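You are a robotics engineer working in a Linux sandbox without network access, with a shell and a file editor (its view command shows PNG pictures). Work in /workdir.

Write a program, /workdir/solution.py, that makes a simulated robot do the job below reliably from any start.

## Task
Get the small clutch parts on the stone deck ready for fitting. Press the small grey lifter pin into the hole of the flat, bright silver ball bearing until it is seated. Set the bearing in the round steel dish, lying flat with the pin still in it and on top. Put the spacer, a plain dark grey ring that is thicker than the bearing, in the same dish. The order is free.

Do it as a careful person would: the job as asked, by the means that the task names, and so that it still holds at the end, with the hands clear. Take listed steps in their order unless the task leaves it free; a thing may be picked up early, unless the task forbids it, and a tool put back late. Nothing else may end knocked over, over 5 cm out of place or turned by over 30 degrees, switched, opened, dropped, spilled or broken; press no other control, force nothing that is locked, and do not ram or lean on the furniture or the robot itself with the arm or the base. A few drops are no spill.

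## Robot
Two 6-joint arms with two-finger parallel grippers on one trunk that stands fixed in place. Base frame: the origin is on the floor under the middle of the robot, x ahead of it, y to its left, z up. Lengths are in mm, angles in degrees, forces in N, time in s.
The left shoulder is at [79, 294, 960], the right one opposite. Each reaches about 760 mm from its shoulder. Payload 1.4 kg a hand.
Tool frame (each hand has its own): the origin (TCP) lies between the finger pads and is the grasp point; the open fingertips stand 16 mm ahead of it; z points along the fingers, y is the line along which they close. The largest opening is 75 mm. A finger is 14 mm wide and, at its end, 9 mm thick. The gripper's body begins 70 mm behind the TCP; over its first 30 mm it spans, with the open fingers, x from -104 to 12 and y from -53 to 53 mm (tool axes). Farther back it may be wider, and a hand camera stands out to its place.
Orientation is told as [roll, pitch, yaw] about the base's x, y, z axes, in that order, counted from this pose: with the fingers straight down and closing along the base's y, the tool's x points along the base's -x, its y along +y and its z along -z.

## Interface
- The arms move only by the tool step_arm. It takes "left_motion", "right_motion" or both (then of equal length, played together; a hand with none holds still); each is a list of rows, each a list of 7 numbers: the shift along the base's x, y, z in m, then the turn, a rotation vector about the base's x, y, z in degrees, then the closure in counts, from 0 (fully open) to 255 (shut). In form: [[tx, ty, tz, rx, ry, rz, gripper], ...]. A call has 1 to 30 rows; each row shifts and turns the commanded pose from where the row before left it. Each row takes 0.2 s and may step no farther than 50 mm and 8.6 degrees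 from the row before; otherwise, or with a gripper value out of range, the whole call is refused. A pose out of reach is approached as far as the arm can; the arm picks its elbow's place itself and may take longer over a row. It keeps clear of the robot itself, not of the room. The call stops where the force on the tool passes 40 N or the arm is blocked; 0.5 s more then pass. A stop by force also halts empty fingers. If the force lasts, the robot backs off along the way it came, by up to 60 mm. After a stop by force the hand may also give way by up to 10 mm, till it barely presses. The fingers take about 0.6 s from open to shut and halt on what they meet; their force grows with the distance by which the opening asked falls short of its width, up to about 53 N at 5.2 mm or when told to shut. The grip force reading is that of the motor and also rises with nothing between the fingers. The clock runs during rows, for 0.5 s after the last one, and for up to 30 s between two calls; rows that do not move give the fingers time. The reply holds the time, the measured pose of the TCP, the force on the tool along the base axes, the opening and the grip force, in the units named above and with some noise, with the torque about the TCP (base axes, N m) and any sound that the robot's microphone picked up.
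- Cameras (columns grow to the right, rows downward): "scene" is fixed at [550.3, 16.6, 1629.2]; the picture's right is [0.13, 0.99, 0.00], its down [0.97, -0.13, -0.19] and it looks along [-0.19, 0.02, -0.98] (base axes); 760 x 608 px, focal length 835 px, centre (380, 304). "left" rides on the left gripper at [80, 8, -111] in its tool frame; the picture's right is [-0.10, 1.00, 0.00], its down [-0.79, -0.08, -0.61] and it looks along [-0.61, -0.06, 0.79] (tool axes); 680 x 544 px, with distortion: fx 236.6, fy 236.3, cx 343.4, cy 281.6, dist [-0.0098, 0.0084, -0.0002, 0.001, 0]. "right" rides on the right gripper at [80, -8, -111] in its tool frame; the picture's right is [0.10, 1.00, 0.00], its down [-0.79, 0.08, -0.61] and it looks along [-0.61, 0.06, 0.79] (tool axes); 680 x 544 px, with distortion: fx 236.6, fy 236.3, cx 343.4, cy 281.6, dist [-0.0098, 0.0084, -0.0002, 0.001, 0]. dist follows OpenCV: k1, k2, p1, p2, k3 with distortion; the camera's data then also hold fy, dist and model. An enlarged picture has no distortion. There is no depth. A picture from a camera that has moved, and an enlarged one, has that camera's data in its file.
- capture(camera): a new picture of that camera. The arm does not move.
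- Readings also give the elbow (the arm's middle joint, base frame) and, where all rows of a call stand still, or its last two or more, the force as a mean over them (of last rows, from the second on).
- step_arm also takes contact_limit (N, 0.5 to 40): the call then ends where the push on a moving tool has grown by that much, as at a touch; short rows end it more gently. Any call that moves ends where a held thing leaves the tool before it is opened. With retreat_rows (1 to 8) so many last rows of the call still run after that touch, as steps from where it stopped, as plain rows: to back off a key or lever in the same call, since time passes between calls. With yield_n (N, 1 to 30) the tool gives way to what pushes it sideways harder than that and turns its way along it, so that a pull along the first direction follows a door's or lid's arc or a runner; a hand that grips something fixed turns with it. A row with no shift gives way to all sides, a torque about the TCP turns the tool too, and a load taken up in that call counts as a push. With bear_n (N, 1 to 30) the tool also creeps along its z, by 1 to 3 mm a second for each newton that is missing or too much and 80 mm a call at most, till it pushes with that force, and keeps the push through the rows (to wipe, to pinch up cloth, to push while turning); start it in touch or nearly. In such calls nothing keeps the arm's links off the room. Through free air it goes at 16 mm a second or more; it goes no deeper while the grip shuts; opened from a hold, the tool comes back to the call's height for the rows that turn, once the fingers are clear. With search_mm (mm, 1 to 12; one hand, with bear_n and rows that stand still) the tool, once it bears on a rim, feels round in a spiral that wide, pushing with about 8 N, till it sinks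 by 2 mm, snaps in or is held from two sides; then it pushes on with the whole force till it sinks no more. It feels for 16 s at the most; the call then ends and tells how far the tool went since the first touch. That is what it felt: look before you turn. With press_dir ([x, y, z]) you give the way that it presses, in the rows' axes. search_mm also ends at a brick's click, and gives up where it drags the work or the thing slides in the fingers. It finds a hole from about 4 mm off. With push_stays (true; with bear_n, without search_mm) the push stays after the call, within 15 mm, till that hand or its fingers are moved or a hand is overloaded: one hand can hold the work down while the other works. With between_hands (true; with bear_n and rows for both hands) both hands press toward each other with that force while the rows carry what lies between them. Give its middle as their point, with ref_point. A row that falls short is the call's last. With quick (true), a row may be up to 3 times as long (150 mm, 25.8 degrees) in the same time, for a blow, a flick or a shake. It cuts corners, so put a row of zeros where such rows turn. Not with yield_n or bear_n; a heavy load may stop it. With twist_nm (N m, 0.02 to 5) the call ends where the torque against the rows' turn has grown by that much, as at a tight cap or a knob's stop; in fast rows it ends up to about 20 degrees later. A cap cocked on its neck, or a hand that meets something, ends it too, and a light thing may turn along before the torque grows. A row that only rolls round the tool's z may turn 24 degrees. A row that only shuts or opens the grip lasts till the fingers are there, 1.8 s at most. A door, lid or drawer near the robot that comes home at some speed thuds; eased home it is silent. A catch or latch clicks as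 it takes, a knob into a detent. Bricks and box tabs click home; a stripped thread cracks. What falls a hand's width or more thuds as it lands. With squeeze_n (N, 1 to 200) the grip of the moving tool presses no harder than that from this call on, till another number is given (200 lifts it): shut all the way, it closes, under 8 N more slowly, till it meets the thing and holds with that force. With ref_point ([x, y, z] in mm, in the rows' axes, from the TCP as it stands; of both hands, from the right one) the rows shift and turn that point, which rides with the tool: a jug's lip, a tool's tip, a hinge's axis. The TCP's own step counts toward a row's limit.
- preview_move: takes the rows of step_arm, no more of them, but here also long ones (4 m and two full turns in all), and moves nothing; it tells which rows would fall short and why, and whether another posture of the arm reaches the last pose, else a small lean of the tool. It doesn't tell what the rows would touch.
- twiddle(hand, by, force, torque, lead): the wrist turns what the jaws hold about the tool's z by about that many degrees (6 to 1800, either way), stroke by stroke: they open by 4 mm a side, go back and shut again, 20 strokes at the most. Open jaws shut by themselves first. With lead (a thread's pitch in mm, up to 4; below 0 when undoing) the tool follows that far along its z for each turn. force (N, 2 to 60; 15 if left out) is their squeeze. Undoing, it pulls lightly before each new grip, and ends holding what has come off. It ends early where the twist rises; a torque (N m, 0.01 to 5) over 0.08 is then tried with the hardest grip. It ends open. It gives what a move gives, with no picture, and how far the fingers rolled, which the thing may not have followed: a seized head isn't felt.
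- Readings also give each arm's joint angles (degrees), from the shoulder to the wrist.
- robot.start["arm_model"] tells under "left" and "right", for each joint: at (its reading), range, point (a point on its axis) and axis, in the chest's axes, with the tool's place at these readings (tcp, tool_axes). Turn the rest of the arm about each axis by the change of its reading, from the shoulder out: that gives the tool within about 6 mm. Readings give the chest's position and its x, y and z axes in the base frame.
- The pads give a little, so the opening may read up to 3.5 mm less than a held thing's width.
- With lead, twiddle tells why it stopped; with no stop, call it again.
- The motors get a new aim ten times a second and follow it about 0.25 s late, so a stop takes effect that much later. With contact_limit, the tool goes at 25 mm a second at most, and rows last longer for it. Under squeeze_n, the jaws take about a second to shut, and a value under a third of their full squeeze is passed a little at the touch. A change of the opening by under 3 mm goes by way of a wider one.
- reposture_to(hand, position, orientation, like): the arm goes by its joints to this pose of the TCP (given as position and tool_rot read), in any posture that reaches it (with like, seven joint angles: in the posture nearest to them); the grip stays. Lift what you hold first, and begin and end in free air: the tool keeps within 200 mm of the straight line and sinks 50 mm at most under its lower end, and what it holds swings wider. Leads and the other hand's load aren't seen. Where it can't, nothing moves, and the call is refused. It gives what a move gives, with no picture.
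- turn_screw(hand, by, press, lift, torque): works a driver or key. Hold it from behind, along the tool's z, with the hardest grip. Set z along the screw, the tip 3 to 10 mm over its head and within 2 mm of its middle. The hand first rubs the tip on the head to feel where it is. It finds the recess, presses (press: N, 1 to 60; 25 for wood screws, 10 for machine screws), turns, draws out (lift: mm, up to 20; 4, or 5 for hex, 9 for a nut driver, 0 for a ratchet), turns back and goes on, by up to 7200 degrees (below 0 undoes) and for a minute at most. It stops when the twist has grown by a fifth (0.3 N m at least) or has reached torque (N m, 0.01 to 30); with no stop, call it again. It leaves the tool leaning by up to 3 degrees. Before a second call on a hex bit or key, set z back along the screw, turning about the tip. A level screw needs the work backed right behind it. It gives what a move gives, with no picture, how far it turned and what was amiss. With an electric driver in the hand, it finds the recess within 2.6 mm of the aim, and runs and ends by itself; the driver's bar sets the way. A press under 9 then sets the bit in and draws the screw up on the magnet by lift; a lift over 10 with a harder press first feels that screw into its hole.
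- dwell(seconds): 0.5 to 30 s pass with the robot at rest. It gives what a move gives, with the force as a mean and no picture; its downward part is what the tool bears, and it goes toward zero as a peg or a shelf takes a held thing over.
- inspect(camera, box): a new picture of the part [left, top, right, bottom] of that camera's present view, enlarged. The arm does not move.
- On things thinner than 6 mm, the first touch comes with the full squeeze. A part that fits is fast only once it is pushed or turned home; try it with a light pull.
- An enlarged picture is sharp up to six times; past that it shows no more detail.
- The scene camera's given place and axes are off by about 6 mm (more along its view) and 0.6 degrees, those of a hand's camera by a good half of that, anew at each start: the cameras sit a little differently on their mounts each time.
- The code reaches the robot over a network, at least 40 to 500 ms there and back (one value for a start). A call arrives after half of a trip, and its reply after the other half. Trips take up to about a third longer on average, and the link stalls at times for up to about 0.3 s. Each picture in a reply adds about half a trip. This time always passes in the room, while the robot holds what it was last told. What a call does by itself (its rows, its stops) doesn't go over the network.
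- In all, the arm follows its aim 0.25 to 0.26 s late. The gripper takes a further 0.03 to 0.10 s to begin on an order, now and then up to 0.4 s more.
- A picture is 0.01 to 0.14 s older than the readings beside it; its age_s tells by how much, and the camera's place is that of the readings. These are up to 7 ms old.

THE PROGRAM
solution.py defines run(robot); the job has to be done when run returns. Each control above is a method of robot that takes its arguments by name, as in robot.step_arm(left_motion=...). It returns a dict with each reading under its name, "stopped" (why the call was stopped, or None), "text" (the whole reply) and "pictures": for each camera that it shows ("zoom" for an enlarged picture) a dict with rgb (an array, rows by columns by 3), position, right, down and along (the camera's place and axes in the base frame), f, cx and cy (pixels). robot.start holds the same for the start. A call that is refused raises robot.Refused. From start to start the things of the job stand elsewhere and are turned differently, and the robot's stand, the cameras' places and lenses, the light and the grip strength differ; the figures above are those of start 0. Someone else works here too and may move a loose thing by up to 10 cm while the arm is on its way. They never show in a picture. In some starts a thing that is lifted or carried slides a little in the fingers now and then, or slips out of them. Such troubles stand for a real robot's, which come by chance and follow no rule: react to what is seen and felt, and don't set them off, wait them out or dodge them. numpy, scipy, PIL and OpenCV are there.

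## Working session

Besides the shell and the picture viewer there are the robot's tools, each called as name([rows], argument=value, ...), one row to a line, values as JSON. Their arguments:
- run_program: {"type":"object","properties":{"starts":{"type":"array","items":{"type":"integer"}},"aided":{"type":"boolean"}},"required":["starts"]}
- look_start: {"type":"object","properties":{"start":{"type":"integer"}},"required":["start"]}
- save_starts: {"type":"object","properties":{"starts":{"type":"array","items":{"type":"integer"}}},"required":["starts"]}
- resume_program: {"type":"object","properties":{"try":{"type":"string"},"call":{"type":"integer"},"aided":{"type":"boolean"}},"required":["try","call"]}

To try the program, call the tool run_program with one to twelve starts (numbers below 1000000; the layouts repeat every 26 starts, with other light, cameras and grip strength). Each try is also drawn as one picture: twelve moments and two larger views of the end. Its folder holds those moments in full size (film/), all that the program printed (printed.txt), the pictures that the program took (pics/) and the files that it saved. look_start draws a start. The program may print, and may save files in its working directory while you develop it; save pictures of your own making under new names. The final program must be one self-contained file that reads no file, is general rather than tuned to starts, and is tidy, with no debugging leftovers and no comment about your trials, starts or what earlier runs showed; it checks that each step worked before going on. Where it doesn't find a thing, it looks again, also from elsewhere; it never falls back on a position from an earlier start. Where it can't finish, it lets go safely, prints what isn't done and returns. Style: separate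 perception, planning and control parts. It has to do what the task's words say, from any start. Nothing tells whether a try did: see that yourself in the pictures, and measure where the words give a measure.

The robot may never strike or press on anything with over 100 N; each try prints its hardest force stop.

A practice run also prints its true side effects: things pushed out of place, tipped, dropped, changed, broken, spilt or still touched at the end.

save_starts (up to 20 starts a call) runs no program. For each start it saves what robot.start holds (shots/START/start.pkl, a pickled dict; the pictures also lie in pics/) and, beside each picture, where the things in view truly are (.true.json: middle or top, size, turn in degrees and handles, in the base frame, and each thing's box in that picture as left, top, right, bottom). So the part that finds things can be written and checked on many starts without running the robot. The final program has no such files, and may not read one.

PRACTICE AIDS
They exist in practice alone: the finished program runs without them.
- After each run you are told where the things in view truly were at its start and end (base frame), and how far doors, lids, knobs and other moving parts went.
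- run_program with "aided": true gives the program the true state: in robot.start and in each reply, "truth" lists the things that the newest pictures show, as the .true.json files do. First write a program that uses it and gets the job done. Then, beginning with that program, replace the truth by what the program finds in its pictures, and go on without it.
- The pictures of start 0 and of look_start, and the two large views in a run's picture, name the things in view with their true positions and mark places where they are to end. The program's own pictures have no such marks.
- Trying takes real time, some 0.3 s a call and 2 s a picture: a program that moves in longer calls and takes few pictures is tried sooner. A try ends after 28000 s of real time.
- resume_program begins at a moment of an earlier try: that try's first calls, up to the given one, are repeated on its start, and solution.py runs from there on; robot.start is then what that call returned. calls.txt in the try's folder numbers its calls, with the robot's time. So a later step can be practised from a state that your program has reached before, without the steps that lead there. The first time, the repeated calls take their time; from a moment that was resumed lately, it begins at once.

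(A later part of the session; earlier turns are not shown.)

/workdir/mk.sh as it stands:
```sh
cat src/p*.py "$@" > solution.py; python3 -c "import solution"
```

```bash
cd /workdir; cat debug.py; cat brief.py; cat src/p3_scene.py src/p6_arm.py
```

```text
# ---- development logging
import pickle, time, functools
np.set_printoptions(precision=1,suppress=True,linewidth=200)
LOG=[]; LAST={}
import builtins
def print(*a,**k):
    k.pop('flush',0)
    if 'f' not in LAST: LAST['f']=open('trace.txt','w')
    builtins.print(*a,file=LAST['f'],flush=True)
    if a and str(a[0]).startswith(('Trouble','Done','Not done','pictures')): builtins.print(*a)
def keep(tag,v,extra=None): LOG.append((tag,v.pose,v.focal,v.centre,v.distortion,cv2.imencode('.jpg',v.rgb.astype(np.uint8),[cv2.IMWRITE_JPEG_QUALITY,97])[1].ravel(),extra))
def short(x):
    if isinstance(x,Thing): return f"<{x.shape.name[:14]} {x.foot} t{x.tilt:.0f} s{x.share:.2f}>"
    if isinstance(x,Arm): return x.hand
    if isinstance(x,Shape): return x.name
    if isinstance(x,Choice): return f"[c{x.cost:.0f} {x.spot} h{x.heading:.0f} l{x.lean}]"
    if isinstance(x,Route): return f"R(c{x.cost:.0f} {x.arm.hand} {short(x.thing)} {short(x.pick)} {short(x.put)})"
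    if isinstance(x,np.ndarray): return str(x[:3,3]) if x.shape==(4,4) else str(x) if x.size<7 else '.'
    if isinstance(x,(int,float,str,bool,np.bool_,np.floating)) or x is None: return f"{x:.1f}" if isinstance(x,float) else str(x)
    return '.'
def now(): return f"{LAST.get('t',0):6.1f}"
def trace(owner,name,before=False,after=None):
    f=owner[name] if isinstance(owner,dict) else getattr(owner,name)
    def g(*a,**k):
        s=' '.join(t for t in map(short,a) if t!='.')
        if before: print(now(),name,s,flush=True)
        r=f(*a,**k)
        if not before or after: print(now(),'  ',name,'' if before else s,'->',short(r),after(r,*a) if after else '',flush=True)
        return r
    if isinstance(owner,dict): owner[name]=g
    else: setattr(owner,name,g)
def patch():
    G=globals()
    rd=Arm.read
    def read(self,reply):
        rd(self,reply); LAST['t']=reply['t']; self.reply=reply
        for l in reply.get('text','').split('\n'):
            if 'snap' in l and l.startswith('heard'): LAST['snap']=1
            if l.startswith(('heard','stopped')) or 'reach' in l or 'first touch' in l: print(now(),'    !!',self.hand,l)
    Arm.read=read
    for n in ('wide','close_up'):
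        def mk(f):
            def g(self,*a):
                v=f(self,*a); LAST['view']=v; LAST['n']=LAST.get('n',0)+1; return v
            return g
        setattr(Eye,n,mk(getattr(Eye,n)))
    rec=G['recognise']
    def recognise(view,place,shapes,fallen,unlikely=()):
        r=rec(view,place,shapes,fallen,unlikely); keep('recognise',view,(place,r and (r.shape.name,r.pose,r.share))); return r
    G['recognise']=recognise
    bo=Finder.best_of
    def best_of(self,guesses,slack,level_only=True,fitted=3):
        r=bo(self,guesses,slack,level_only,fitted)
        if not level_only: print(now(),'      held',r.shape.name,'d',difference(r.pose,guesses[len(guesses)//2].pose),f'lean {lean_for(r):.1f} s{r.share:.2f}'); keep('held',self.view,(r.shape.name,r.pose,r.share))
        return r
    Finder.best_of=best_of
    cp=DeckMap.camera_pose
    def camera_pose(self,view,rough):
        r=cp(self,view,rough); print(now(),'      fix',None if r is None else difference(r,view.pose),f'z {view.eye[2]-DECK:.0f} front {self.front:.0f}')
        if r is None: keep('nofix',view)
        return r
    DeckMap.camera_pose=camera_pose
    def after_see(r,w,arm,thing,within): keep('see',LAST['view'],(thing.shape.name,thing.pose,within,r and (r.pose,r.share))); return f'#{len(LOG)-1}'
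    trace(G,'recognise',after=lambda r,*a:f'#{len(LOG)-1}'); trace(G,'find_dish')
    for n in ('survey','take','deliver','put_down','fit_pin','find_again','set_aside'):
        if hasattr(Worker,n): trace(Worker,n,True)
    trace(Worker,'see',after=after_see)
    trace(Worker,'work_in',after=lambda r,w,arm,h:f"off {(apply(arm.pose,arm.held.foot)-w.things[BEARING].foot)@turn([0,0,h])}")
    trace(Worker,'lifts_bearing'); trace(Arm,'calibrate_mount')
    fo=Arm.follow
    def follow(self,legs,speed):
        r=fo(self,legs,speed)
        if legs[-1][1]: print(now(),'      pushed',legs[-1][1],'foot',apply(self.pose,self.held.foot) if self.held else None,'miss',difference(self.pose,legs[-1][0]),'F',self.reply[self.hand+'_wrist_force'])
        elif speed<=25: print(now(),'         miss',difference(self.pose,legs[-1][0])[:3],'sag',(self.sag*10).round().astype(int),'elbow %.0f'%self.joints[2],'F',self.reply[self.hand+'_wrist_force'])
        return r
    Arm.follow=follow
    ot=Arm.open_to
    def open_to(self,gap):
        ot(self,gap); print(now(),'      open_to',self.hand,round(gap),'gap',self.gap,'at',self.pose[:3,3],'corner z %.1f'%(min(apply(self.pose,[x,0,15.7])[2] for x in(-6.5,6.5))-DECK))
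    Arm.open_to=open_to
    sh=Arm.shut
    def shut(self):
        p=self.pose; sh(self); print(now(),'      shut',self.hand,'gap',self.gap,'moved',difference(self.pose,p)[:3],'corner z %.1f'%(min(apply(self.pose,[x,0,15.7])[2] for x in(-6.5,6.5))-DECK))
    Arm.shut=shut
    lw=Worker.lower
    def lower(self,arm,put):
        h=arm.held; print(now(),'   lower',short(put)); lw(self,arm,put)
    Worker.lower=lower
patch()
_run=run
def run(robot):
    t0=time.time()
    try: _run(robot)
    finally:
        pickle.dump(LOG,open('log.pkl','wb')); print('pictures',LAST.get('n'),'real',round(time.time()-t0))
import re,glob,sys,numpy as np
for f in sorted(glob.glob(f'runs/{sys.argv[1]}_*/trace.txt')):
    T=open(f).read(); L=T.split('\n')
    el=[int(x) for x in re.findall(r'elbow (\d+)',T)]
    dishes=[tuple(map(float,m.split()[:2])) for m in re.findall(r'find_dish  -> <dish \[(.*?)\] t0 s0.[5-9]',T)]
    sh=re.findall(r'shut (\w)\w+ gap ([\d.]+).*corner z ([-\d.]+)',T)
    print(f[5:-10],'elbow>=',min(el),'dish drift %.0f'%np.linalg.norm(np.subtract(dishes[-1],dishes[0])),'nofix',T.count('fix None'),'calF',len(re.findall('calibrate_mount.*False',T)),'work_in',''.join(x[0] for x in re.findall(r'work_in .*-> (\w+)',T)),'shuts',' '.join(f'{a}{b}@{c}' for a,b,c in sh))


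# ======================================================================================
# Perception: what lies where on the deck
# ======================================================================================

SURE = 0.55   # the share of a part's edges that has to show


def cell_of(point):
    """The column and row of a point in the pictures from above."""
    return tuple(int(v) for v in (point[:2] - GRID_CORNER)[::-1])


def steepness(colour, sigma):
    shade = blur(np.log(colour + 12), sigma)
    squares = sum(cv2.Scharr(shade, cv2.CV_32F, *order) ** 2 for order in ((1, 0), (0, 1)))
    return np.sqrt(squares.mean(axis=2)) / 32


def find_dish(view):
    """The dish, by its two circles, or None."""
    angles = np.linspace(0, 2 * np.pi, 400)
    normals = np.c_[np.cos(angles), np.sin(angles)]
    score = 0
    for radius, height in DISH.rims:
        colour, sharp = from_above(view, height)
        field = edge_field(blur(np.log(colour + 12), 1.0)) * sharp[..., None]
        score = score + blur(likeness(field, radius * normals, normals), 1.0) / 2
    best = np.unravel_index(score.argmax(), score.shape)
    return Thing(DISH, frame(GRID[best]), score[best]) if score[best] > 0.25 else None


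def in_dish(point, dish):
    return dish is not None and apart(point, dish.foot) < DISH.rims[1][0]


def surface_at(point, dish):
    """The point of the deck or of the dish's floor under a point."""
    return on_deck(point, DISH_FLOOR if in_dish(point, dish) else 0)


def traced(view, circles, thickness):
    """A mask, seen from above, of level circles (middle, radius) as the view shows them."""
    mask = np.zeros(GRID_SHAPE, np.uint8)
    for middle, radius in circles:
        stretch = (view.eye[2] - DECK) / (view.eye[2] - middle[2])
        centre = cell_of(view.eye + (middle - view.eye) * stretch)
        cv2.circle(mask, centre, int(radius * stretch), 1, thickness)
    return mask > 0


def blobs_in(view, dish, count):
    """The places where something small stands out from the stone, the clearest first."""
    def disc(outer, inner=-1):
        distance = np.hypot(*np.mgrid[-outer:outer + 1, -outer:outer + 1])
        inside = ((distance <= outer) & (distance > inner)).astype(np.float32)
        return inside / inside.sum()

    colour, sharp = from_above(view)
    busy = np.clip((steepness(colour, 0.8) - 0.015) / 0.03, 0, 1) * sharp
    if dish is not None:
        busy[traced(view, [(dish.foot + h * UP, radius) for radius, h in DISH.rims], 11)] = 0
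    score = cv2.filter2D(busy, -1, disc(13)) - cv2.filter2D(busy, -1, disc(30, 20))
    score[~sharp | (GRID[..., 0] < 350)] = 0
    places = []
    while len(places) < count and score.max() > 0.2:
        best = np.unravel_index(score.argmax(), score.shape)
        pixel = view.pixels(GRID[best])
        over_deck, over_dish = (view.point_at(pixel, DECK + 6 + floor) for floor in (0, DISH_FLOOR))
        places.append(surface_at(over_dish if in_dish(over_dish, dish) else over_deck, dish))
        cv2.circle(score, cell_of(GRID[best]), 20, 0, -1)
    return places


def bustle_round(view, thing):
    """The share of a thing's close surroundings in the picture that is taken up by edges."""
    outline = thing.shape.outline(apply(inverse(thing.pose), view.eye))
    pixels, _ = edge_pixels(view, thing.pose, *outline)
    scale = view.scale_at(thing.middle)
    outside = np.ones(view.size[::-1], np.uint8)
    cv2.fillConvexPoly(outside, cv2.convexHull(pixels.astype(np.int32)), 0)
    distance = cv2.distanceTransform(outside, cv2.DIST_L2, 3) / scale
    around = (distance > 1.5) & (distance < 9)
    return (steepness(view.rgb, scale / 4)[around] * scale > 0.2).sum() / max(around.sum(), 1)


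def recognise(view, place, shapes, fallen, unlikely=()):
    """The likeliest part near a place, standing or fallen over. Edges round it count against it."""
    finder, found = Finder(view, place + 6 * UP, 16), []
    for shape in shapes:
        if fallen:
            thing = finder.best_of([resting(shape, place, tilt, heading) for tilt in shape.tilts
                                    for heading in range(0, 360, 15)], LYING_SLACK, fitted=4)
        else:
            thing = finder.best_of([resting(shape, place)], STANDING_SLACK)
        doubt = 2 * bustle_round(view, thing) + 0.15 * (shape in unlikely)
        found.append(replace(thing, share=thing.share - doubt))
    return max(found, key=lambda thing: thing.share)


def missing_in(found):
    """The parts that are yet to be found. The pin and the bearing may have become one."""
    if FITTED in found:
        wanted = (SPACER,)
    elif PIN in found or BEARING in found:
        wanted = (SPACER, PIN, BEARING)
    else:
        wanted = PARTS
    return [shape for shape in wanted if shape not in found]


def clutter_in(view, things):
    """For each cell of the deck, how far off the nearest large unknown thing shows."""
    colour, sharp = from_above(view)
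    edges = (steepness(colour, 1.5) > 0.028) & sharp
    edges &= GRID[..., 0] > min(thing.foot[0] for thing in things)
    edges &= ~traced(view, [(on_deck(thing.middle, height), thing.shape.radius + 16)
                            for thing in things for height in (0, thing.top - DECK)], -1)
    free = np.ones(GRID_SHAPE, np.uint8)
    for contour in cv2.findContours(edges.astype(np.uint8), cv2.RETR_EXTERNAL,
                                    cv2.CHAIN_APPROX_SIMPLE)[0]:
        short, long = sorted(cv2.minAreaRect(contour)[1])
        if short > 25 and long > 50:
            cv2.fillConvexPoly(free, cv2.convexHull(contour), 0)
    return cv2.distanceTransform(free, cv2.DIST_L2, 3)


# ======================================================================================
# Control: one arm
# ======================================================================================

class Arm:
    """An arm that is moved by its true pose in the deck map's frame.

    The joints' readings have offsets, which the hand camera measures against the map. The
    joints also stop short of their aim, by a lag that friction sets for each direction.
    """

    FRICTION = np.array([0.15, 0.6, 0.22, 0.12, 0.08, 0.1])
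    GIVE = 3.28 / np.array([80, 80, 80, 10, 10, 10])    # degrees for 1 N at 1 mm a degree
    OFFSET_SPREAD = np.array([1, 1, 1, 3, 3, 3, 6, 6, 3])
    FULL_GAP = 75.0

    def __init__(self, link, hand):
        self.link, self.hand = link, hand
        self.chain = Chain(link.start, hand)
        self.read(link.start)
        self.aim = self.joints.copy()
        self.closure = 0
        self.push = 0.0
        self.sag = np.zeros(6)
        self.offsets = np.zeros(6)
        self.anchor = np.eye(4)
        self.sightings = []
        camera = View(link.start["pictures"][hand]).pose
        self.mount = inverse(self.chain.pose(self.joints)) @ camera
        self.held = None    # the thing between the fingers, in the tool's frame

    def read(self, reply):
        """Takes in a reply. The joint angles are sharpened by the finer tool pose."""
        name = self.hand + "_"
        joints = np.array(reply[name + "joint angles"])[Chain.JOINTS]
        axes = Rotation.from_euler("xyz", reply[name + "tool_rot"], degrees=True).as_matrix()
        pose, slopes = self.chain.pose_and_slopes(joints)
        miss = difference(frame(reply[name + "position"], axes @ FINGERS_DOWN), pose)
        weights = np.array([0.5, 0.5, 0.5, 1, 1, 1])
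        slopes = slopes * weights[:, None]
        self.joints = joints + np.linalg.solve(slopes.T @ slopes + np.eye(6),
                                               slopes.T @ (miss * weights))
        self.gap = reply[name + "finger_gap"]

    @property
    def pose(self):
        return self.anchor @ self.chain.pose(self.joints + self.offsets)

    @property
    def eye(self):
        return Eye(self.link, self.hand, self.pose @ self.mount)

    def heading_to(self, point):
        return heading_of(point - self.chain.foot)

    def strain(self, goal):
        return self.chain.strain(inverse(self.anchor) @ goal)

    def miss(self, goal):
        return np.linalg.norm(goal[:3, 3] - self.pose[:3, 3])

    def calibrate_mount(self, needed):
        """Corrects the camera's place on the hand, if that share of the fingers' edges shows."""
        view = self.eye.close_up(apply(self.pose, [6, 0, 0]), self.gap + 55)
        fingers, share = fingers_in(view.seen_from(self.mount), self.gap)
        if share > needed:
            self.mount = inverse(fingers) @ self.mount
        return share > needed

    def calibrate(self, camera):
        """Fits the joint offsets to the camera poses seen, and the anchor to the newest."""
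        self.sightings = self.sightings[-11:] + [(self.joints.copy(), camera)]
        to_tool = inverse(self.mount)

        def misses(x):
            steps = [difference(seen @ to_tool, frame(x[6:]) @ self.chain.pose(joints + x[:6]))
                     / [1, 1, 1, 0.25, 0.25, 0.25] for joints, seen in self.sightings]
            return np.concatenate(steps + [x / self.OFFSET_SPREAD])

        self.offsets = least_squares(misses, np.r_[self.offsets, 0, 0, 0], max_nfev=6).x[:6]
        self.anchor = camera @ to_tool @ inverse(self.chain.pose(self.joints + self.offsets))

    def send(self, aims):
        """Plays joint aims as rows of the tool."""
        rows, pose = [], self.chain.pose(self.aim)
        for aim in aims:
            step = difference(self.chain.pose(aim), pose)
            parts = 1 + int(max(np.linalg.norm(step[:3]) / 48, np.linalg.norm(step[3:]) / 8.3))
            rows += [[*(step / parts / [1000, 1000, 1000, 1, 1, 1]).tolist(), self.closure]] * parts
            pose = nudged(pose, step)
        for first in range(0, len(rows), 30):
            reply = self.link.call("step_arm", **{self.hand + "_motion": rows[first:first + 30]})
            self.read(reply)
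            if reply["stopped"] or "out of reach" in reply["text"]:
                self.aim, self.push = self.joints.copy(), 0.0
                why = reply["stopped"] or "out of reach"
                raise Trouble("the %s arm was stopped: %s" % (self.hand, why))
        self.aim = aims[-1].copy()

    def follow(self, legs, speed):
        """Straight legs (pose, downward push in N) that start and end gently, at so many mm/s.

        Each joint's aim is ahead by its lag, and by the give with which it makes the push.
        Returns by how much the joints fall short at the end.
        """
        start, path, pushes = self.pose, [self.joints + self.offsets], [self.push]
        for goal, push in legs:
            step = difference(goal, start)
            bend = self.chain.solve(inverse(self.anchor) @ goal, path[-1])[0][2] - path[-1][2]
            length = max(np.linalg.norm(step[:3]), 5 * np.linalg.norm(step[3:]), 3 * abs(bend))
            count = int(max(4, 1 + 1.3 * length / (0.2 * speed), abs(push - pushes[-1])))
            shares = (1 - np.cos(np.pi * np.arange(1, count + 1) / count)) / 2
            for share in shares:
                pose = inverse(self.anchor) @ nudged(start, share * step)
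                joints, miss = self.chain.solve(pose, path[-1])
                path.append(joints)
            if miss > 18:
                raise Trouble("a pose is out of the %s arm's reach" % self.hand)
            start = goal
            pushes += list(pushes[-1] + shares * (push - pushes[-1]))
        rises = np.array([self.chain.pose_and_slopes(joints)[1][2] for joints in path])
        path = np.array(path) - self.offsets
        travel = np.diff(path, axis=0)
        way = np.sign(travel) * np.clip(np.abs(travel).sum(axis=0) / 0.15, 0, 1)
        aims = (path + self.sag + self.FRICTION * np.vstack([way[0], way])
                - np.array(pushes)[:, None] * rises * self.GIVE)
        self.send([*aims, aims[-1]])
        self.push = pushes[-1]
        return path[-1] - self.joints

    def move(self, goal, speed):
        """A move through free air. What it falls short by teaches the sag."""
        self.sag += 0.5 * np.clip(self.follow([(goal, 0)], speed), -1.5, 1.5)

    def settle(self, goal, tolerance, tries=5):
        """Moves to a pose close by, and again while the joints stick too far off it."""
        for _ in range(tries):
            self.move(goal, 25)
            if self.miss(goal) < tolerance:
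                return

    def open_to(self, gap):
        self.closure = int(round(np.clip(255 * (1 - gap / self.FULL_GAP), 0, 255)))
        self.send([self.aim] * 4)

    def shut(self):
        self.closure = 255
        self.send([self.aim] * 8)
```

```bash
cd /workdir; cp -r src old/src_037; sh mk.sh debug.py; wc -l solution.py
```

```text
1869 solution.py
```

run_program(starts=[133,142,143,144,145,146,147,148,149,150,151,152])

```text
start 133: the program ran to its end; ended at 327 s after 191 calls; force stops 0; side effects: none; picture: runs/037_start133/film.png
truly, at the start (base frame, mm): clutch release bearing middle [568.0, -66.0, 724.0], turned 96.0 degrees; steel parts dish middle [577.0, 228.0, 741.0], turned -59.0 degrees; spacer ring middle [539.0, -2.0, 727.0], turned 40.0 degrees; rag middle [541.0, -689.0, 727.0]
truly, at the end (base frame, mm): clutch release bearing middle [571.0, 250.0, 738.0], turned 134.0 degrees; steel parts dish middle [577.0, 228.0, 741.0], turned -59.0 degrees; spacer ring middle [608.0, 230.0, 741.0], turned 53.0 degrees; clutch lifter pin middle [571.0, 250.0, 746.0], turned -43.0 degrees; rag middle [541.0, -689.0, 727.0]
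Trouble: the spacer is not where it was.
Done: the bearing with its pin, and the spacer, are in the dish.
pictures 92 real 350

start 142: the program ran to its end; ended at 268 s after 145 calls; force stops 0; side effects: none; picture: runs/037_start142/film.png
truly, at the start (base frame, mm): clutch release bearing middle [473.0, -5.0, 724.0], turned 12.0 degrees; steel parts dish middle [489.0, 239.0, 741.0], turned -89.0 degrees; spacer ring middle [671.0, 93.0, 727.0], turned 176.0 degrees; clutch lifter pin middle [540.0, -130.0, 731.0], turned -90.0 degrees
truly, at the end (base frame, mm): clutch release bearing middle [466.0, 239.0, 738.0], turned 38.0 degrees; steel parts dish middle [489.0, 239.0, 741.0], turned -89.0 degrees; spacer ring middle [510.0, 240.0, 741.0], turned 173.0 degrees; clutch lifter pin middle [466.0, 239.0, 746.0], turned -48.0 degrees; rag middle [490.0, -689.0, 727.0]; low stool middle [764.0, -375.0, 800.0], turned -90.0 degrees
Done: the bearing with its pin, and the spacer, are in the dish.
pictures 60 real 286

start 143: the program ran to its end; ended at 334 s after 172 calls; force stops 0; side effects: none; picture: runs/037_start143/film.png
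truly, at the start (base frame, mm): clutch release bearing middle [562.0, 54.0, 724.0], turned 126.0 degrees; steel parts dish middle [555.0, 233.0, 741.0], turned -10.0 degrees; spacer ring middle [603.0, -24.0, 727.0], turned -39.0 degrees; clutch lifter pin middle [590.0, -80.0, 731.0], turned -90.0 degrees
truly, at the end (base frame, mm): clutch release bearing middle [539.0, 245.0, 738.0], turned 148.0 degrees; steel parts dish middle [555.0, 233.0, 741.0], turned -10.0 degrees; spacer ring middle [580.0, 235.0, 741.0], turned -5.0 degrees; clutch lifter pin middle [539.0, 245.0, 746.0], turned -54.0 degrees; rag middle [540.0, -639.0, 727.0]
Done: the bearing with its pin, and the spacer, are in the dish.
pictures 82 real 348

start 144: the program ran to its end; ended at 370 s after 198 calls; force stops 0; side effects: none; picture: runs/037_start144/film.png
truly, at the start (base frame, mm): clutch release bearing middle [560.0, 77.0, 724.0], turned -107.0 degrees; steel parts dish middle [487.0, 266.0, 741.0], turned -103.0 degrees; spacer ring middle [600.0, -124.0, 727.0], turned 141.0 degrees; clutch lifter pin middle [540.0, -130.0, 731.0], turned -90.0 degrees
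truly, at the end (base frame, mm): clutch release bearing middle [466.0, 279.0, 738.0], turned -85.0 degrees; steel parts dish middle [487.0, 266.0, 741.0], turned -103.0 degrees; spacer ring middle [512.0, 266.0, 741.0], turned 179.0 degrees; clutch lifter pin middle [466.0, 279.0, 746.0], turned -50.0 degrees; rag middle [491.0, -689.0, 727.0]; low stool middle [764.0, -375.0, 800.0], turned -90.0 degrees
Trouble: the spacer is not where it was.
Done: the bearing with its pin, and the spacer, are in the dish.
pictures 89 real 378

start 145: the program ran to its end; ended at 245 s after 133 calls; force stops 0; side effects: none; picture: runs/037_start145/film.png
truly, at the start (base frame, mm): clutch release bearing middle [434.0, -171.0, 724.0], turned -51.0 degrees; steel parts dish middle [459.0, 288.0, 741.0], turned -8.0 degrees; spacer ring middle [416.0, 4.0, 727.0], turned 160.0 degrees; rag middle [440.0, -689.0, 727.0]; oil bottle middle [732.0, 248.0, 748.0], turned 2.0 degrees; clutch lifter pin middle [490.0, -130.0, 731.0], turned -90.0 degrees; driver chuck middle [494.0, -780.0, 870.0], turned to 0.0 degrees (shut 0.0, open 360.0); low stool middle [714.0, -375.0, 800.0], turned -90.0 degrees
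truly, at the end (base frame, mm): clutch release bearing middle [437.0, 302.0, 738.0], turned 9.0 degrees; steel parts dish middle [459.0, 288.0, 741.0], turned -8.0 degrees; spacer ring middle [484.0, 288.0, 741.0], turned -162.0 degrees; clutch lifter pin middle [437.0, 302.0, 746.0], turned -33.0 degrees; low stool middle [714.0, -375.0, 800.0], turned -90.0 degrees; rag middle [440.0, -689.0, 727.0]
truly, parts that move: driver chuck turns from 0 (shut) to 360 (open) degrees: 0 at the start, 0 to 0 on the way, 0 at the end
Done: the bearing with its pin, and the spacer, are in the dish.
pictures 55 real 256

start 146: the program ran to its end; ended at 251 s after 131 calls; force stops 0; side effects: none; picture: runs/037_start146/film.png
truly, at the start (base frame, mm): clutch release bearing middle [446.0, -157.0, 724.0], turned 35.0 degrees; steel parts dish middle [502.0, 114.0, 741.0], turned 60.0 degrees; spacer ring middle [507.0, -106.0, 727.0], turned -100.0 degrees; clutch lifter pin middle [490.0, -180.0, 731.0], turned -90.0 degrees
truly, at the end (base frame, mm): clutch release bearing middle [524.0, 117.0, 738.0], turned 71.0 degrees; steel parts dish middle [502.0, 114.0, 741.0], turned 60.0 degrees; spacer ring middle [479.0, 101.0, 741.0], turned -78.0 degrees; clutch lifter pin middle [524.0, 117.0, 747.0], turned -46.0 degrees; low stool middle [714.0, -425.0, 800.0], turned -90.0 degrees
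Done: the bearing with its pin, and the spacer, are in the dish.
pictures 55 real 267

start 147: the program ran to its end; ended at 266 s after 138 calls; force stops 0; side effects: none; picture: runs/037_start147/film.png
truly, at the start (base frame, mm): clutch release bearing middle [473.0, -49.0, 724.0], turned 78.0 degrees; steel parts dish middle [561.0, 154.0, 741.0], turned 33.0 degrees; spacer ring middle [648.0, -13.0, 727.0], turned -96.0 degrees; clutch lifter pin middle [540.0, -80.0, 731.0], turned -90.0 degrees
truly, at the end (base frame, mm): clutch release bearing middle [562.0, 179.0, 738.0], turned 120.0 degrees; steel parts dish middle [561.0, 154.0, 741.0], turned 33.0 degrees; spacer ring middle [538.0, 142.0, 741.0], turned -77.0 degrees; clutch lifter pin middle [562.0, 179.0, 746.0], turned -42.0 degrees; rag middle [490.0, -639.0, 727.0]; driver chuck middle [544.0, -730.0, 870.0], turned to 0.0 degrees (shut 0.0, open 360.0); low stool middle [764.0, -325.0, 800.0], turned -90.0 degrees
truly, parts that move: driver chuck turns from 0 (shut) to 360 (open) degrees: 0 at the start, 0 to 0 on the way, 0 at the end
Done: the bearing with its pin, and the spacer, are in the dish.
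pictures 55 real 311

start 148: the program ran to its end; ended at 264 s after 150 calls; force stops 0; side effects: none; picture: runs/037_start148/film.png
truly, at the start (base frame, mm): clutch release bearing middle [494.0, -151.0, 724.0], turned -104.0 degrees; steel parts dish middle [521.0, 217.0, 741.0], turned -127.0 degrees; spacer ring middle [570.0, 13.0, 727.0], turned -140.0 degrees; rag middle [490.0, -689.0, 727.0]
truly, at the end (base frame, mm): clutch release bearing middle [502.0, 230.0, 738.0], turned -58.0 degrees; steel parts dish middle [521.0, 217.0, 741.0], turned -127.0 degrees; spacer ring middle [548.0, 217.0, 741.0], turned -131.0 degrees; clutch lifter pin middle [502.0, 230.0, 746.0], turned -38.0 degrees; low stool middle [764.0, -375.0, 800.0], turned -90.0 degrees; rag middle [490.0, -689.0, 727.0]
Trouble: the spacer is not where it was.
Done: the bearing with its pin, and the spacer, are in the dish.
pictures 67 real 299

start 149: the program ran to its end; ended at 277 s after 128 calls; force stops 0; side effects: none; picture: runs/037_start149/film.png
truly, at the start (base frame, mm): clutch release bearing middle [409.0, -135.0, 724.0], turned 126.0 degrees; steel parts dish middle [563.0, 144.0, 741.0], turned -178.0 degrees; spacer ring middle [583.0, -159.0, 727.0], turned 163.0 degrees; clutch lifter pin middle [490.0, -180.0, 731.0], turned -90.0 degrees
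truly, at the end (base frame, mm): clutch release bearing middle [560.0, 168.0, 738.0], turned 163.0 degrees; steel parts dish middle [563.0, 144.0, 741.0], turned -178.0 degrees; spacer ring middle [540.0, 130.0, 741.0], turned -121.0 degrees; clutch lifter pin middle [560.0, 168.0, 747.0], turned -42.0 degrees; low stool middle [714.0, -425.0, 800.0], turned -90.0 degrees
Done: the bearing with its pin, and the spacer, are in the dish.
pictures 55 real 293

start 150: the program ran to its end; ended at 375 s after 200 calls; force stops 0; side effects: none; picture: runs/037_start150/film.png
truly, at the start (base frame, mm): clutch release bearing middle [684.0, -135.0, 724.0], turned -33.0 degrees; steel parts dish middle [631.0, 112.0, 741.0], turned 170.0 degrees; spacer ring middle [643.0, -4.0, 727.0], turned 165.0 degrees; clutch lifter pin middle [590.0, -180.0, 731.0], turned -90.0 degrees
truly, at the end (base frame, mm): clutch release bearing middle [672.0, 153.0, 738.0], turned 2.0 degrees; steel parts dish middle [670.0, 187.0, 741.0], turned 168.0 degrees; spacer ring middle [645.0, 188.0, 741.0], turned -71.0 degrees; clutch lifter pin middle [672.0, 153.0, 746.0], turned -53.0 degrees
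Trouble: the right arm was stopped: stopped in row 1 (right hand): the held thing left the tool; the commanded pose is now the measured one.
Done: the bearing with its pin, and the spacer, are in the dish.
pictures 94 real 424

start 151: the program ran to its end; ended at 242 s after 144 calls; force stops 0; side effects: none; picture: runs/037_start151/film.png
truly, at the start (base frame, mm): clutch release bearing middle [448.0, -99.0, 724.0], turned -63.0 degrees; steel parts dish middle [478.0, 182.0, 741.0], turned 124.0 degrees; spacer ring middle [533.0, -127.0, 727.0], turned 109.0 degrees; rag middle [440.0, -689.0, 727.0]; driver chuck middle [494.0, -780.0, 870.0], turned to 0.0 degrees (shut 0.0, open 360.0); clutch lifter pin middle [490.0, -130.0, 731.0], turned -90.0 degrees
truly, at the end (base frame, mm): clutch release bearing middle [503.0, 195.0, 738.0], turned -28.0 degrees; steel parts dish middle [478.0, 182.0, 741.0], turned 124.0 degrees; spacer ring middle [467.0, 163.0, 741.0], turned 151.0 degrees; clutch lifter pin middle [503.0, 195.0, 746.0], turned -47.0 degrees; low stool middle [714.0, -375.0, 800.0], turned -90.0 degrees; rag middle [440.0, -689.0, 727.0]
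truly, parts that move: driver chuck turns from 0 (shut) to 360 (open) degrees: 0 at the start, 0 to 0 on the way, 0 at the end
Done: the bearing with its pin, and the spacer, are in the dish.
pictures 63 real 279

start 152: the program ran to its end; ended at 195 s after 101 calls; force stops 0; side effects: none; picture: runs/037_start152/film.png
truly, at the start (base frame, mm): clutch release bearing middle [487.0, -196.0, 724.0], turned -1.0 degrees; steel parts dish middle [495.0, 68.0, 741.0], turned 167.0 degrees; spacer ring middle [594.0, -67.0, 727.0], turned -56.0 degrees; clutch lifter pin middle [540.0, -180.0, 731.0], turned -90.0 degrees
truly, at the end (base frame, mm): clutch release bearing middle [468.0, 85.0, 738.0], turned 27.0 degrees; steel parts dish middle [495.0, 68.0, 741.0], turned 167.0 degrees; spacer ring middle [483.0, 46.0, 741.0], turned -40.0 degrees; clutch lifter pin middle [468.0, 85.0, 746.0], turned -61.0 degrees; low stool middle [764.0, -425.0, 800.0], turned -90.0 degrees
Done: the bearing with its pin, and the spacer, are in the dish.
pictures 42 real 213
```

```bash
cd /workdir; python3 brief.py 037; grep -v "fix \[" runs/037_start150/trace.txt | cut -c1-200 | head -230
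```

```text
037_start133 elbow>= 51 dish drift 0 nofix 1 calF 0 work_in T shuts l24.9@5.3 r6.3@13.7 l6.0@13.4
037_start142 elbow>= 50 dish drift 0 nofix 1 calF 0 work_in T shuts l25.2@3.7 r6.5@11.4 l6.2@12.8
037_start143 elbow>= 52 dish drift 0 nofix 1 calF 0 work_in T shuts l25.2@6.2 r6.4@13.2 l6.4@14.4
037_start144 elbow>= 53 dish drift 0 nofix 0 calF 0 work_in T shuts r25.0@2.6 l25.0@3.1 r6.6@11.8 l6.5@13.0
037_start145 elbow>= 72 dish drift 0 nofix 0 calF 0 work_in T shuts l28.3@3.7 r6.0@14.2 l6.0@13.4
037_start146 elbow>= 53 dish drift 0 nofix 0 calF 0 work_in T shuts r25.2@2.8 r6.6@11.6 l6.6@12.7
037_start147 elbow>= 50 dish drift 0 nofix 1 calF 0 work_in T shuts r24.8@0.8 r6.4@11.2 l6.5@12.9
037_start148 elbow>= 44 dish drift 0 nofix 1 calF 0 work_in T shuts l25.3@3.7 r6.1@11.9 l6.7@13.3
037_start149 elbow>= 49 dish drift 0 nofix 0 calF 0 work_in T shuts r27.7@3.6 r6.2@12.1 l6.7@13.0
037_start150 elbow>= 51 dish drift 85 nofix 0 calF 0 work_in T shuts r28.1@3.7 l24.9@3.9 r6.5@11.8 l6.3@13.5
037_start151 elbow>= 49 dish drift 0 nofix 0 calF 0 work_in T shuts r28.6@4.6 r6.3@16.4 l6.0@12.7
037_start152 elbow>= 44 dish drift 0 nofix 2 calF 0 work_in T shuts r28.0@4.3 r6.4@12.3
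   0.0 survey 
   7.5       open_to left 50 gap 49.9 at [333.8 350.  951.5] corner z 214.6
  15.5    calibrate_mount left 0.9 -> True 
  19.6       open_to right 50 gap 50.0 at [ 335.4 -349.4  951.3] corner z 214.4
  33.3    calibrate_mount right 0.9 -> True 
  41.5    find_dish  -> <dish [625. 116. 720.] t0 s0.67> 
  41.5    recognise [ 680.4 -131.2  720. ] False -> <bearing [ 678.7 -129.5  719.9] t0 s0.82> #0
  41.5    recognise [ 586.  -174.9  720. ] False -> <pin [ 585.6 -175.2  720. ] t0 s0.94> #1
  41.5    recognise [635.7   3.9 720. ] False -> <spacer [637.2   0.5 719.9] t0 s0.88> #2
  41.5 take R(c135 right <spacer [637.2   0.5 719.9] t0 s0.88> [c3 [637.2   0.5 719.9] h27 l46] [c72 [520.  40. 720.] h36 lNone])
  64.4       open_to right 47 gap 47.0 at [ 335.4 -350.2  946.9] corner z 210.0
  73.7    see right <spacer [637.2   0.5 719.9] t0 s0.88> 10 -> <spacer [637.6   0.9 719.6] t0 s0.98> #3
  78.1          miss [-1.  -0.  -1.8] sag [ 0  2 -3  1  0 -2] elbow 53 F [-9.0, -5.3, 2.2]
  80.0          miss [0.4 1.  0.6] sag [ 0  1 -2 -1  0 -1] elbow 53 F [5.8, 2.9, -1.4]
  80.0    see right <spacer [637.6   0.9 719.6] t0 s0.98> 5 -> <spacer [637.9   1.1 719.5] t0 s0.88> #4
  83.1          miss [-2.5  0.1 -0.6] sag [ 0  0  0 -1  0 -1] elbow 54 F [-6.4, -3.7, 2.4]
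  85.0          miss [1.  0.1 0.3] sag [-1  2 -3 -2 -1 -1] elbow 53 F [-5.8, -3.2, 2.5]
  85.0       held spacer d [-0.2 -0.5 -0.9 -0.   0.1  0. ] lean -180.0 s0.88
  85.0    see right <spacer [637.9   1.1 719.5] t0 s0.88> 5 -> <spacer [637.7   0.6 718.6] t0 s0.88> #6
  87.2          miss [1.3 0.5 1.4] sag [-1  1 -1 -3 -3 -1] elbow 53 F [3.9, 2.3, -1.0]
  89.1          miss [-0.2  0.2 -1.6] sag [-1  0  2 -4 -4 -1] elbow 54 F [4.6, 3.2, -1.6]
  91.0          miss [-0.6  0.  -1.9] sag [-2  0  0 -1 -4 -1] elbow 54 F [-1.3, -0.1, -0.6]
  92.8          miss [-0.8  0.4 -1.9] sag [-1 -1 -1  1 -3  0] elbow 54 F [-1.8, -0.3, -0.2]
  94.7          miss [-0.5 -0.4 -1.2] sag [-2 -1 -3  3 -2  0] elbow 54 F [-2.2, -1.2, -0.8]
  94.7       held spacer d [ 0.3 -0.4  0.9 -0.   0.   0. ] lean -180.0 s0.87
  94.7    see right <spacer [637.7   0.6 718.6] t0 s0.88> 5 -> <spacer [638.    0.2 719.5] t0 s0.87> #8
  96.9          miss [0.2 0.5 0. ] sag [-1 -2 -3  2 -2  0] elbow 53 F [4.3, 3.6, -1.9]
  96.9       held spacer d [ 0.1  0.2  0.6  0.  -0.1  0. ] lean 180.0 s0.87
  96.9    see right <spacer [638.    0.2 719.5] t0 s0.87> 5 -> <spacer [638.1   0.3 720.1] t0 s0.87> #10
  99.7       shut right gap 28.1 moved [-0.3 -0.4  0.1] corner z 3.7
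  99.7       held spacer d [-0.  -0.   0.1 -0.   0.1  0. ] lean 46.1 s0.86
  99.7 deliver right
  99.7 put_down right [c71 [540.   0. 720.] h32 lNone]
 115.1     !! right stopped in row 1 (right hand): the held thing left the tool; the commanded pose is now the measured one
Trouble: the right arm was stopped: stopped in row 1 (right hand): the held thing left the tool; the commanded pose is now the measured one.
 117.2       open_to right 16 gap 16.1 at [627.7  -4.3 777.5] corner z 41.7
 117.2 survey 
 125.7    find_dish  -> <dish [664. 191. 720.] t0 s0.66> 
 125.7    recognise [ 680.4 -131.2  720. ] False -> <bearing [ 678.7 -129.5  719.9] t0 s0.83> #12
 125.7    recognise [ 586.  -174.9  720. ] False -> <pin [ 585.6 -175.2  720. ] t0 s0.94> #13
 125.7    recognise [829.4 227.4 720. ] False -> <bearing with t [817.1 232.7 720. ] t0 s-0.13> #14
 125.7    recognise [615.8  16.8 720. ] False -> <spacer [616.   13.9 719.9] t0 s0.73> #15
 125.7 take R(c49 left <spacer [616.   13.9 719.9] t0 s0.73> [c0 [616.   13.9 719.9] h-27 l42] [c5 [640. 191. 734.] h-11 lNone])
 132.8       open_to left 47 gap 46.9 at [336.  349.3 948.9] corner z 212.0
 141.9    see left <spacer [616.   13.9 719.9] t0 s0.73> 10 -> <spacer [616.2  13.7 719.8] t0 s0.67> #16
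 146.4          miss [0.8 1.3 4.2] sag [-1  4 -1 -1 -2  0] elbow 54 F [-2.6, 1.0, 1.3]
 148.2          miss [ 0.1  1.4 -1.5] sag [-1  7 -2 -2 -3  1] elbow 53 F [-6.1, 3.5, 2.1]
 150.1          miss [0.9 0.5 0. ] sag [ 0  5 -1 -4 -3  2] elbow 53 F [2.5, -0.5, -0.7]
 150.1    see left <spacer [616.2  13.7 719.8] t0 s0.67> 5 -> <spacer [616.4  13.6 719.7] t0 s0.71> #17
 153.3          miss [-3.   2.2 -3.5] sag [ 0  4  1 -5 -4  3] elbow 54 F [-6.5, 3.0, 1.6]
 155.1          miss [ 0.3 -0.5 -0.4] sag [ 0  5 -2 -5 -3  4] elbow 53 F [-2.9, 2.6, 0.7]
 155.1    see left <spacer [616.4  13.6 719.7] t0 s0.71> 5 -> <spacer [616.2  13.6 719.4] t0 s0.75> #18
 157.9       shut left gap 24.9 moved [ 1.4 -0.6  0.5] corner z 3.9
 157.9       held spacer d [-0.6 -0.2  0.8 -0.1 -1.1  0.1] lean 41.2 s0.74
 157.9 deliver left
 169.4    find_dish  -> <dish [664. 191. 720.] t0 s0.53> 
 169.4    lower [c0 [640. 191. 734.] h-11 lNone]
 169.4       held spacer d [-0.5  0.   0.9  0.2  0.1 -0.2] lean 41.3 s0.79
 174.7          miss [-0.8 -1.   3.7] sag [ 0 -5 -1 -4 -2  4] elbow 71 F [-4.0, 1.3, 1.1]
 176.6          miss [ 1.3 -1.4  4.8] sag [ 0 -2 -2 -5 -2  2] elbow 71 F [-1.7, 0.0, 0.1]
 178.5          miss [1.  0.1 1.8] sag [ 0  1 -4 -3 -2  0] elbow 70 F [-2.0, -0.1, 1.5]
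 181.9          miss [-1.  -0.9  1. ] sag [ 0  2 -4 -3 -1  1] elbow 71 F [-0.4, 0.6, 1.1]
 183.6       open_to left 41 gap 40.8 at [631.8 192.7 754.5] corner z 18.4
 186.4 survey 
 192.0    find_dish  -> <dish [664. 191. 720.] t0 s0.67> 
 192.0    recognise [635.5 191.9 734. ] False -> <spacer [637.6 192.4 733.9] t0 s0.57> #21
 192.0    recognise [615.9 190.9 734. ] False -> <spacer [631.8 190.4 734. ] t0 s0.35> #22
 192.0    recognise [ 679.4 -131.2  720. ] False -> <bearing [ 678.7 -129.5  719.9] t0 s0.86> #23
 192.0    recognise [ 586.  -174.9  720. ] False -> <pin [ 585.6 -175.2  720. ] t0 s0.94> #24
 192.0    recognise [634.5 191.9 734. ] False -> <spacer [637.6 192.4 733.9] t0 s0.58> #25
 192.0    recognise [829.4 227.4 720. ] False -> <bearing with t [817.2 232.7 720. ] t0 s-0.13> #26
 192.0    recognise [ 456.8 -186.9  720. ] False -> <bearing [ 452.2 -197.6  720. ] t0 s0.13> #27
 192.0    recognise [ 776.8 -392.5  720. ] False -> <pin [ 761.3 -380.1  720. ] t0 s0.08> #28
 192.0    recognise [ 724.1 -284.2  720. ] False -> <pin [ 729. -289.  720.] t0 s0.14> #29
 192.0    recognise [458.8 182.7 720. ] False -> <bearing with t [471.5 185.6 720. ] t0 s0.05> #30
 192.0    recognise [ 461.8 -312.   720. ] False -> <bearing [ 453.5 -302.5  720. ] t0 s0.06> #31
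 192.0 take R(c51 right <pin [ 585.6 -175.2  720. ] t0 s0.94> [c0 [ 585.6 -175.2  720. ] h13 l42] [c7 [ 678.7 -129.5  720.9] h15 lNone])
 202.2       open_to right 25 gap 25.0 at [ 335.3 -350.2  948.5] corner z 211.5
 209.8    see right <pin [ 585.6 -175.2  720. ] t0 s0.94> 10 -> <pin [ 585.8 -175.   719.8] t0 s0.88> #32
 214.6          miss [ 0.3 -0.1  2.4] sag [-1 -1 -2 -2  0  1] elbow 96 F [-0.4, 0.2, 1.1]
 216.5          miss [-1.  -0.3 -1.5] sag [-1  1 -2 -3  0  0] elbow 96 F [-4.8, -0.6, 1.8]
 216.5    see right <pin [ 585.8 -175.   719.8] t0 s0.88> 5 -> <pin [ 586.1 -174.9  719.7] t0 s0.87> #33
 219.9          miss [-0.6 -0.3 -1.5] sag [-1  0 -2 -4  0 -2] elbow 96 F [-3.2, -0.9, 2.2]
 221.7          miss [ 2.1 -0.2  0.5] sag [-1 -1 -1 -7  0 -1] elbow 96 F [2.9, 0.8, -1.5]
 223.6          miss [ 0.2  0.1 -1.1] sag [ 0 -2  1 -6  0  0] elbow 96 F [1.6, 1.1, -0.9]
 223.6    see right <pin [ 586.1 -174.9  719.7] t0 s0.87> 5 -> <pin [ 586.5 -174.7  719.7] t0 s0.91> #34
 226.3       shut right gap 6.5 moved [0.8 0.3 1.2] corner z 11.8
 226.3       held pin d [-0.1 -0.   1.7 -0.   0.7  0. ] lean 42.7 s0.85
 226.3 fit_pin right
 232.0       held pin d [ 0.8  0.  -0.8  0.1 -0.5 -0.1] lean 42.2 s0.85
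 232.0    see right <bearing [ 678.7 -129.5  719.9] t0 s0.86> 8 -> <bearing [ 679.4 -129.3  719.5] t0 s0.99> #37
 237.0          miss [-2.4 -1.9 -4.1] sag [-1 -4  1 -3 -1  0] elbow 68 F [5.7, 1.5, -3.3]
 238.9          miss [-1.2 -0.4 -2.5] sag [ 0 -5  1 -5 -1  0] elbow 68 F [1.0, -0.3, -2.8]
 240.8          miss [ 0.7 -0.8 -0.7] sag [ 0 -5  1 -6 -1  1] elbow 68 F [0.2, 0.7, -2.0]
 240.8    see right <bearing [ 679.4 -129.3  719.5] t0 s0.99> 6 -> <bearing [ 680.5 -130.5  720.3] t0 s0.99> #38
 254.5       pushed 4 foot [ 672.  -131.7  722.4] miss [-6.6 -0.8 -3.7 -0.5  1.8  0. ] F [-1.8, -1.1, 4.1]
 254.5    work_in right 15.4 -> True off [-8.4  1.   2.1]
 257.2     !! right heard: snap
 257.2       pushed 8 foot [ 670.6 -132.1  717.4] miss [-1.3 -0.3 -2.  -0.1  0.3  0. ] F [4.2, 1.4, 7.1]
 261.1          miss [-0.9 -0.7 -3.9] sag [ 0 -6  0 -4 -1  1] elbow 51 F [3.1, 0.9, -3.0]
 261.1       held bearing with the pin d [-0.   0.   0.  -0.4  0.3  0.3] lean 42.5 s0.81
 261.1    lifts_bearing right -> True 
 261.1 deliver right
 261.1 put_down right [c121 [510. -20. 720.] h32 lNone]
 278.2    lower [c121 [510. -20. 720.] h32 lNone]
 278.2       held bearing with the pin d [ 0.2  0.  -0.5  0.3 -0.6 -0.2] lean 41.9 s0.80
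 281.3          miss [-0.7 -0.5  2.9] sag [ 1 -6  0 -6 -1  1] elbow 100 F [-2.1, -2.7, 0.8]
 283.2          miss [-0.4 -0.5  0.2] sag [ 0 -3 -1 -9 -1  2] elbow 100 F [-2.1, -2.9, 1.6]
 286.4          miss [1.4 0.6 3.5] sag [  0  -3   0 -11  -2   3] elbow 100 F [-0.3, 0.3, 1.1]
 288.2          miss [2.9 1.1 3.1] sag [  0  -3   0 -11  -2   3] elbow 100 F [-0.7, -0.1, 1.8]
 289.7       open_to right 22 gap 22.1 at [507.1 -22.2 749.3] corner z 13.4
 292.6 survey 
 298.6    find_dish  -> <dish [664. 191. 720.] t0 s0.67> 
 298.6    recognise [635.5 191.9 734. ] False -> <spacer [637.6 192.4 733.9] t0 s0.56> #41
 298.6    recognise [615.9 190.9 734. ] False -> <spacer [631.8 190.4 734. ] t0 s0.35> #42
 298.6    recognise [513.5 -18.  720. ] False -> <bearing with t [512.  -18.6 720. ] t0 s0.91> #43
 298.6    recognise [634.5 191.9 734. ] False -> <spacer [637.6 192.4 733.9] t0 s0.58> #44
 298.6    recognise [829.4 227.4 720. ] False -> <bearing with t [817.2 232.7 720. ] t0 s-0.14> #45
 298.6    recognise [ 456.8 -187.9  720. ] False -> <bearing with t [ 452.4 -172.6  720. ] t0 s0.07> #46
 298.6    recognise [ 776.8 -391.5  720. ] False -> <spacer [ 790.6 -383.6  720. ] t0 s-0.02> #47
 298.6    recognise [ 724.1 -285.2  720. ] False -> <bearing with t [ 729.2 -289.3  720. ] t0 s0.10> #48
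 298.6    recognise [458.8 181.7 720. ] False -> <bearing with t [471.5 184.7 720. ] t0 s0.05> #49
 298.6    recognise [ 461.8 -312.   720. ] False -> <bearing with t [ 453.  -301.4  720. ] t0 s0.03> #50
 298.6    recognise [ 466.8 -144.1  720. ] False -> <bearing with t [ 474.3 -132.2  720. ] t0 s0.07> #51
 298.6 take R(c55 left <bearing with t [512.  -18.6 720. ] t0 s0.91> [c0 [512.  -18.6 720. ] h-35 l42] [c11 [664. 157. 734.] h-13 lNone])
 310.8       open_to left 25 gap 24.8 at [334.9 347.9 948.9] corner z 212.0
 319.6    see left <bearing with t [512.  -18.6 720. ] t0 s0.91> 10 -> <bearing with t [512.1 -18.4 720.1] t0 s0.92> #52
 324.3          miss [ 0.1 -0.6  1.2] sag [ 1  4 -1 -2 -1  3] elbow 88 F [1.0, -0.4, 1.4]
 324.3    see left <bearing with t [512.1 -18.4 720.1] t0 s0.92> 5 -> <bearing with t [512.6 -18.8 720.1] t0 s0.80> #53
 327.5          miss [-0.5  1.4 -0.9] sag [ 0  5 -1 -2 -2  3] elbow 88 F [-2.0, 1.8, 2.6]
 329.4          miss [ 0.7 -0.9  0.8] sag [ 0  4 -1 -4 -2  4] elbow 88 F [0.7, -0.4, 0.8]
 331.4          miss [ 1.8 -0.1  0.9] sag [ 0  5 -1 -2 -3  4] elbow 88 F [0.0, 0.0, 1.7]
 333.3          miss [ 0.4 -0.8  0.6] sag [ 0  5 -2  1 -3  5] elbow 88 F [3.1, -2.3, -1.0]
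 333.3    see left <bearing with t [512.6 -18.8 720.1] t0 s0.80> 5 -> <bearing with t [514.6 -19.8 720.2] t0 s0.81> #54
 336.0       shut left gap 6.3 moved [-0.1 -0.1 -0.2] corner z 13.5
 336.0       held bearing with the pin d [ 1.2 -0.  -1.9  0.2  1.  -0.2] lean 43.5 s0.84
 336.0 deliver left
 346.4    find_dish  -> <dish [664. 191. 720.] t0 s0.65> 
 346.4    lower [c11 [664. 157. 734.] h-13 lNone]
 346.4       held bearing with the pin d [ 0.3  0.  -0.3  0.1  0.5 -0.1] lean 44.0 s0.82
 352.2          miss [-1.4 -0.7  2. ] sag [ 0  1 -4  0 -1  6] elbow 58 F [-5.0, 2.0, 1.7]
 355.6          miss [ 0.5 -1.2  2.8] sag [ 0  3 -4 -3  0  6] elbow 59 F [0.0, -0.2, 2.2]
 357.5          miss [0.8 0.1 3.5] sag [ 0  3 -4 -3  0  6] elbow 59 F [-1.8, 0.7, 1.3]
 359.2       open_to left 22 gap 22.4 at [659.8 158.7 764.3] corner z 28.5
 362.1 survey 
 367.8    find_dish  -> <dish [664. 192. 720.] t0 s0.67> 
 367.8    recognise [663.9 155.7 734. ] False -> <bearing with t [665.5 157.1 734. ] t0 s0.83> #57
 367.8    recognise [635.5 191.9 734. ] False -> <spacer [637.6 192.4 733.9] t0 s0.57> #58
 367.8    recognise [615.9 190.9 734. ] False -> <spacer [631.9 190.4 734. ] t0 s0.35> #59
 367.8    recognise [634.5 191.9 734. ] False -> <spacer [637.6 192.4 733.9] t0 s0.58> #60
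 367.8    recognise [829.4 227.4 720. ] False -> <bearing with t [817.1 232.7 720. ] t0 s-0.13> #61
 367.8    recognise [ 456.8 -187.9  720. ] False -> <bearing with t [ 452.4 -172.9  720. ] t0 s0.07> #62
 367.8    recognise [ 776.8 -392.5  720. ] False -> <spacer [ 789.8 -384.3  720. ] t0 s-0.03> #63
 367.8    recognise [ 724.1 -284.2  720. ] False -> <spacer [ 736.1 -291.4  720. ] t0 s0.10> #64
 367.8    recognise [ 461.8 -312.   720. ] False -> <bearing with t [ 452.9 -301.4  720. ] t0 s0.04> #65
 367.8    recognise [457.8 223.5 720. ] False -> <bearing with t [471.3 217.  720. ] t0 s0.07> #66
Done: the bearing with its pin, and the spacer, are in the dish.
pictures 94 real 424
```

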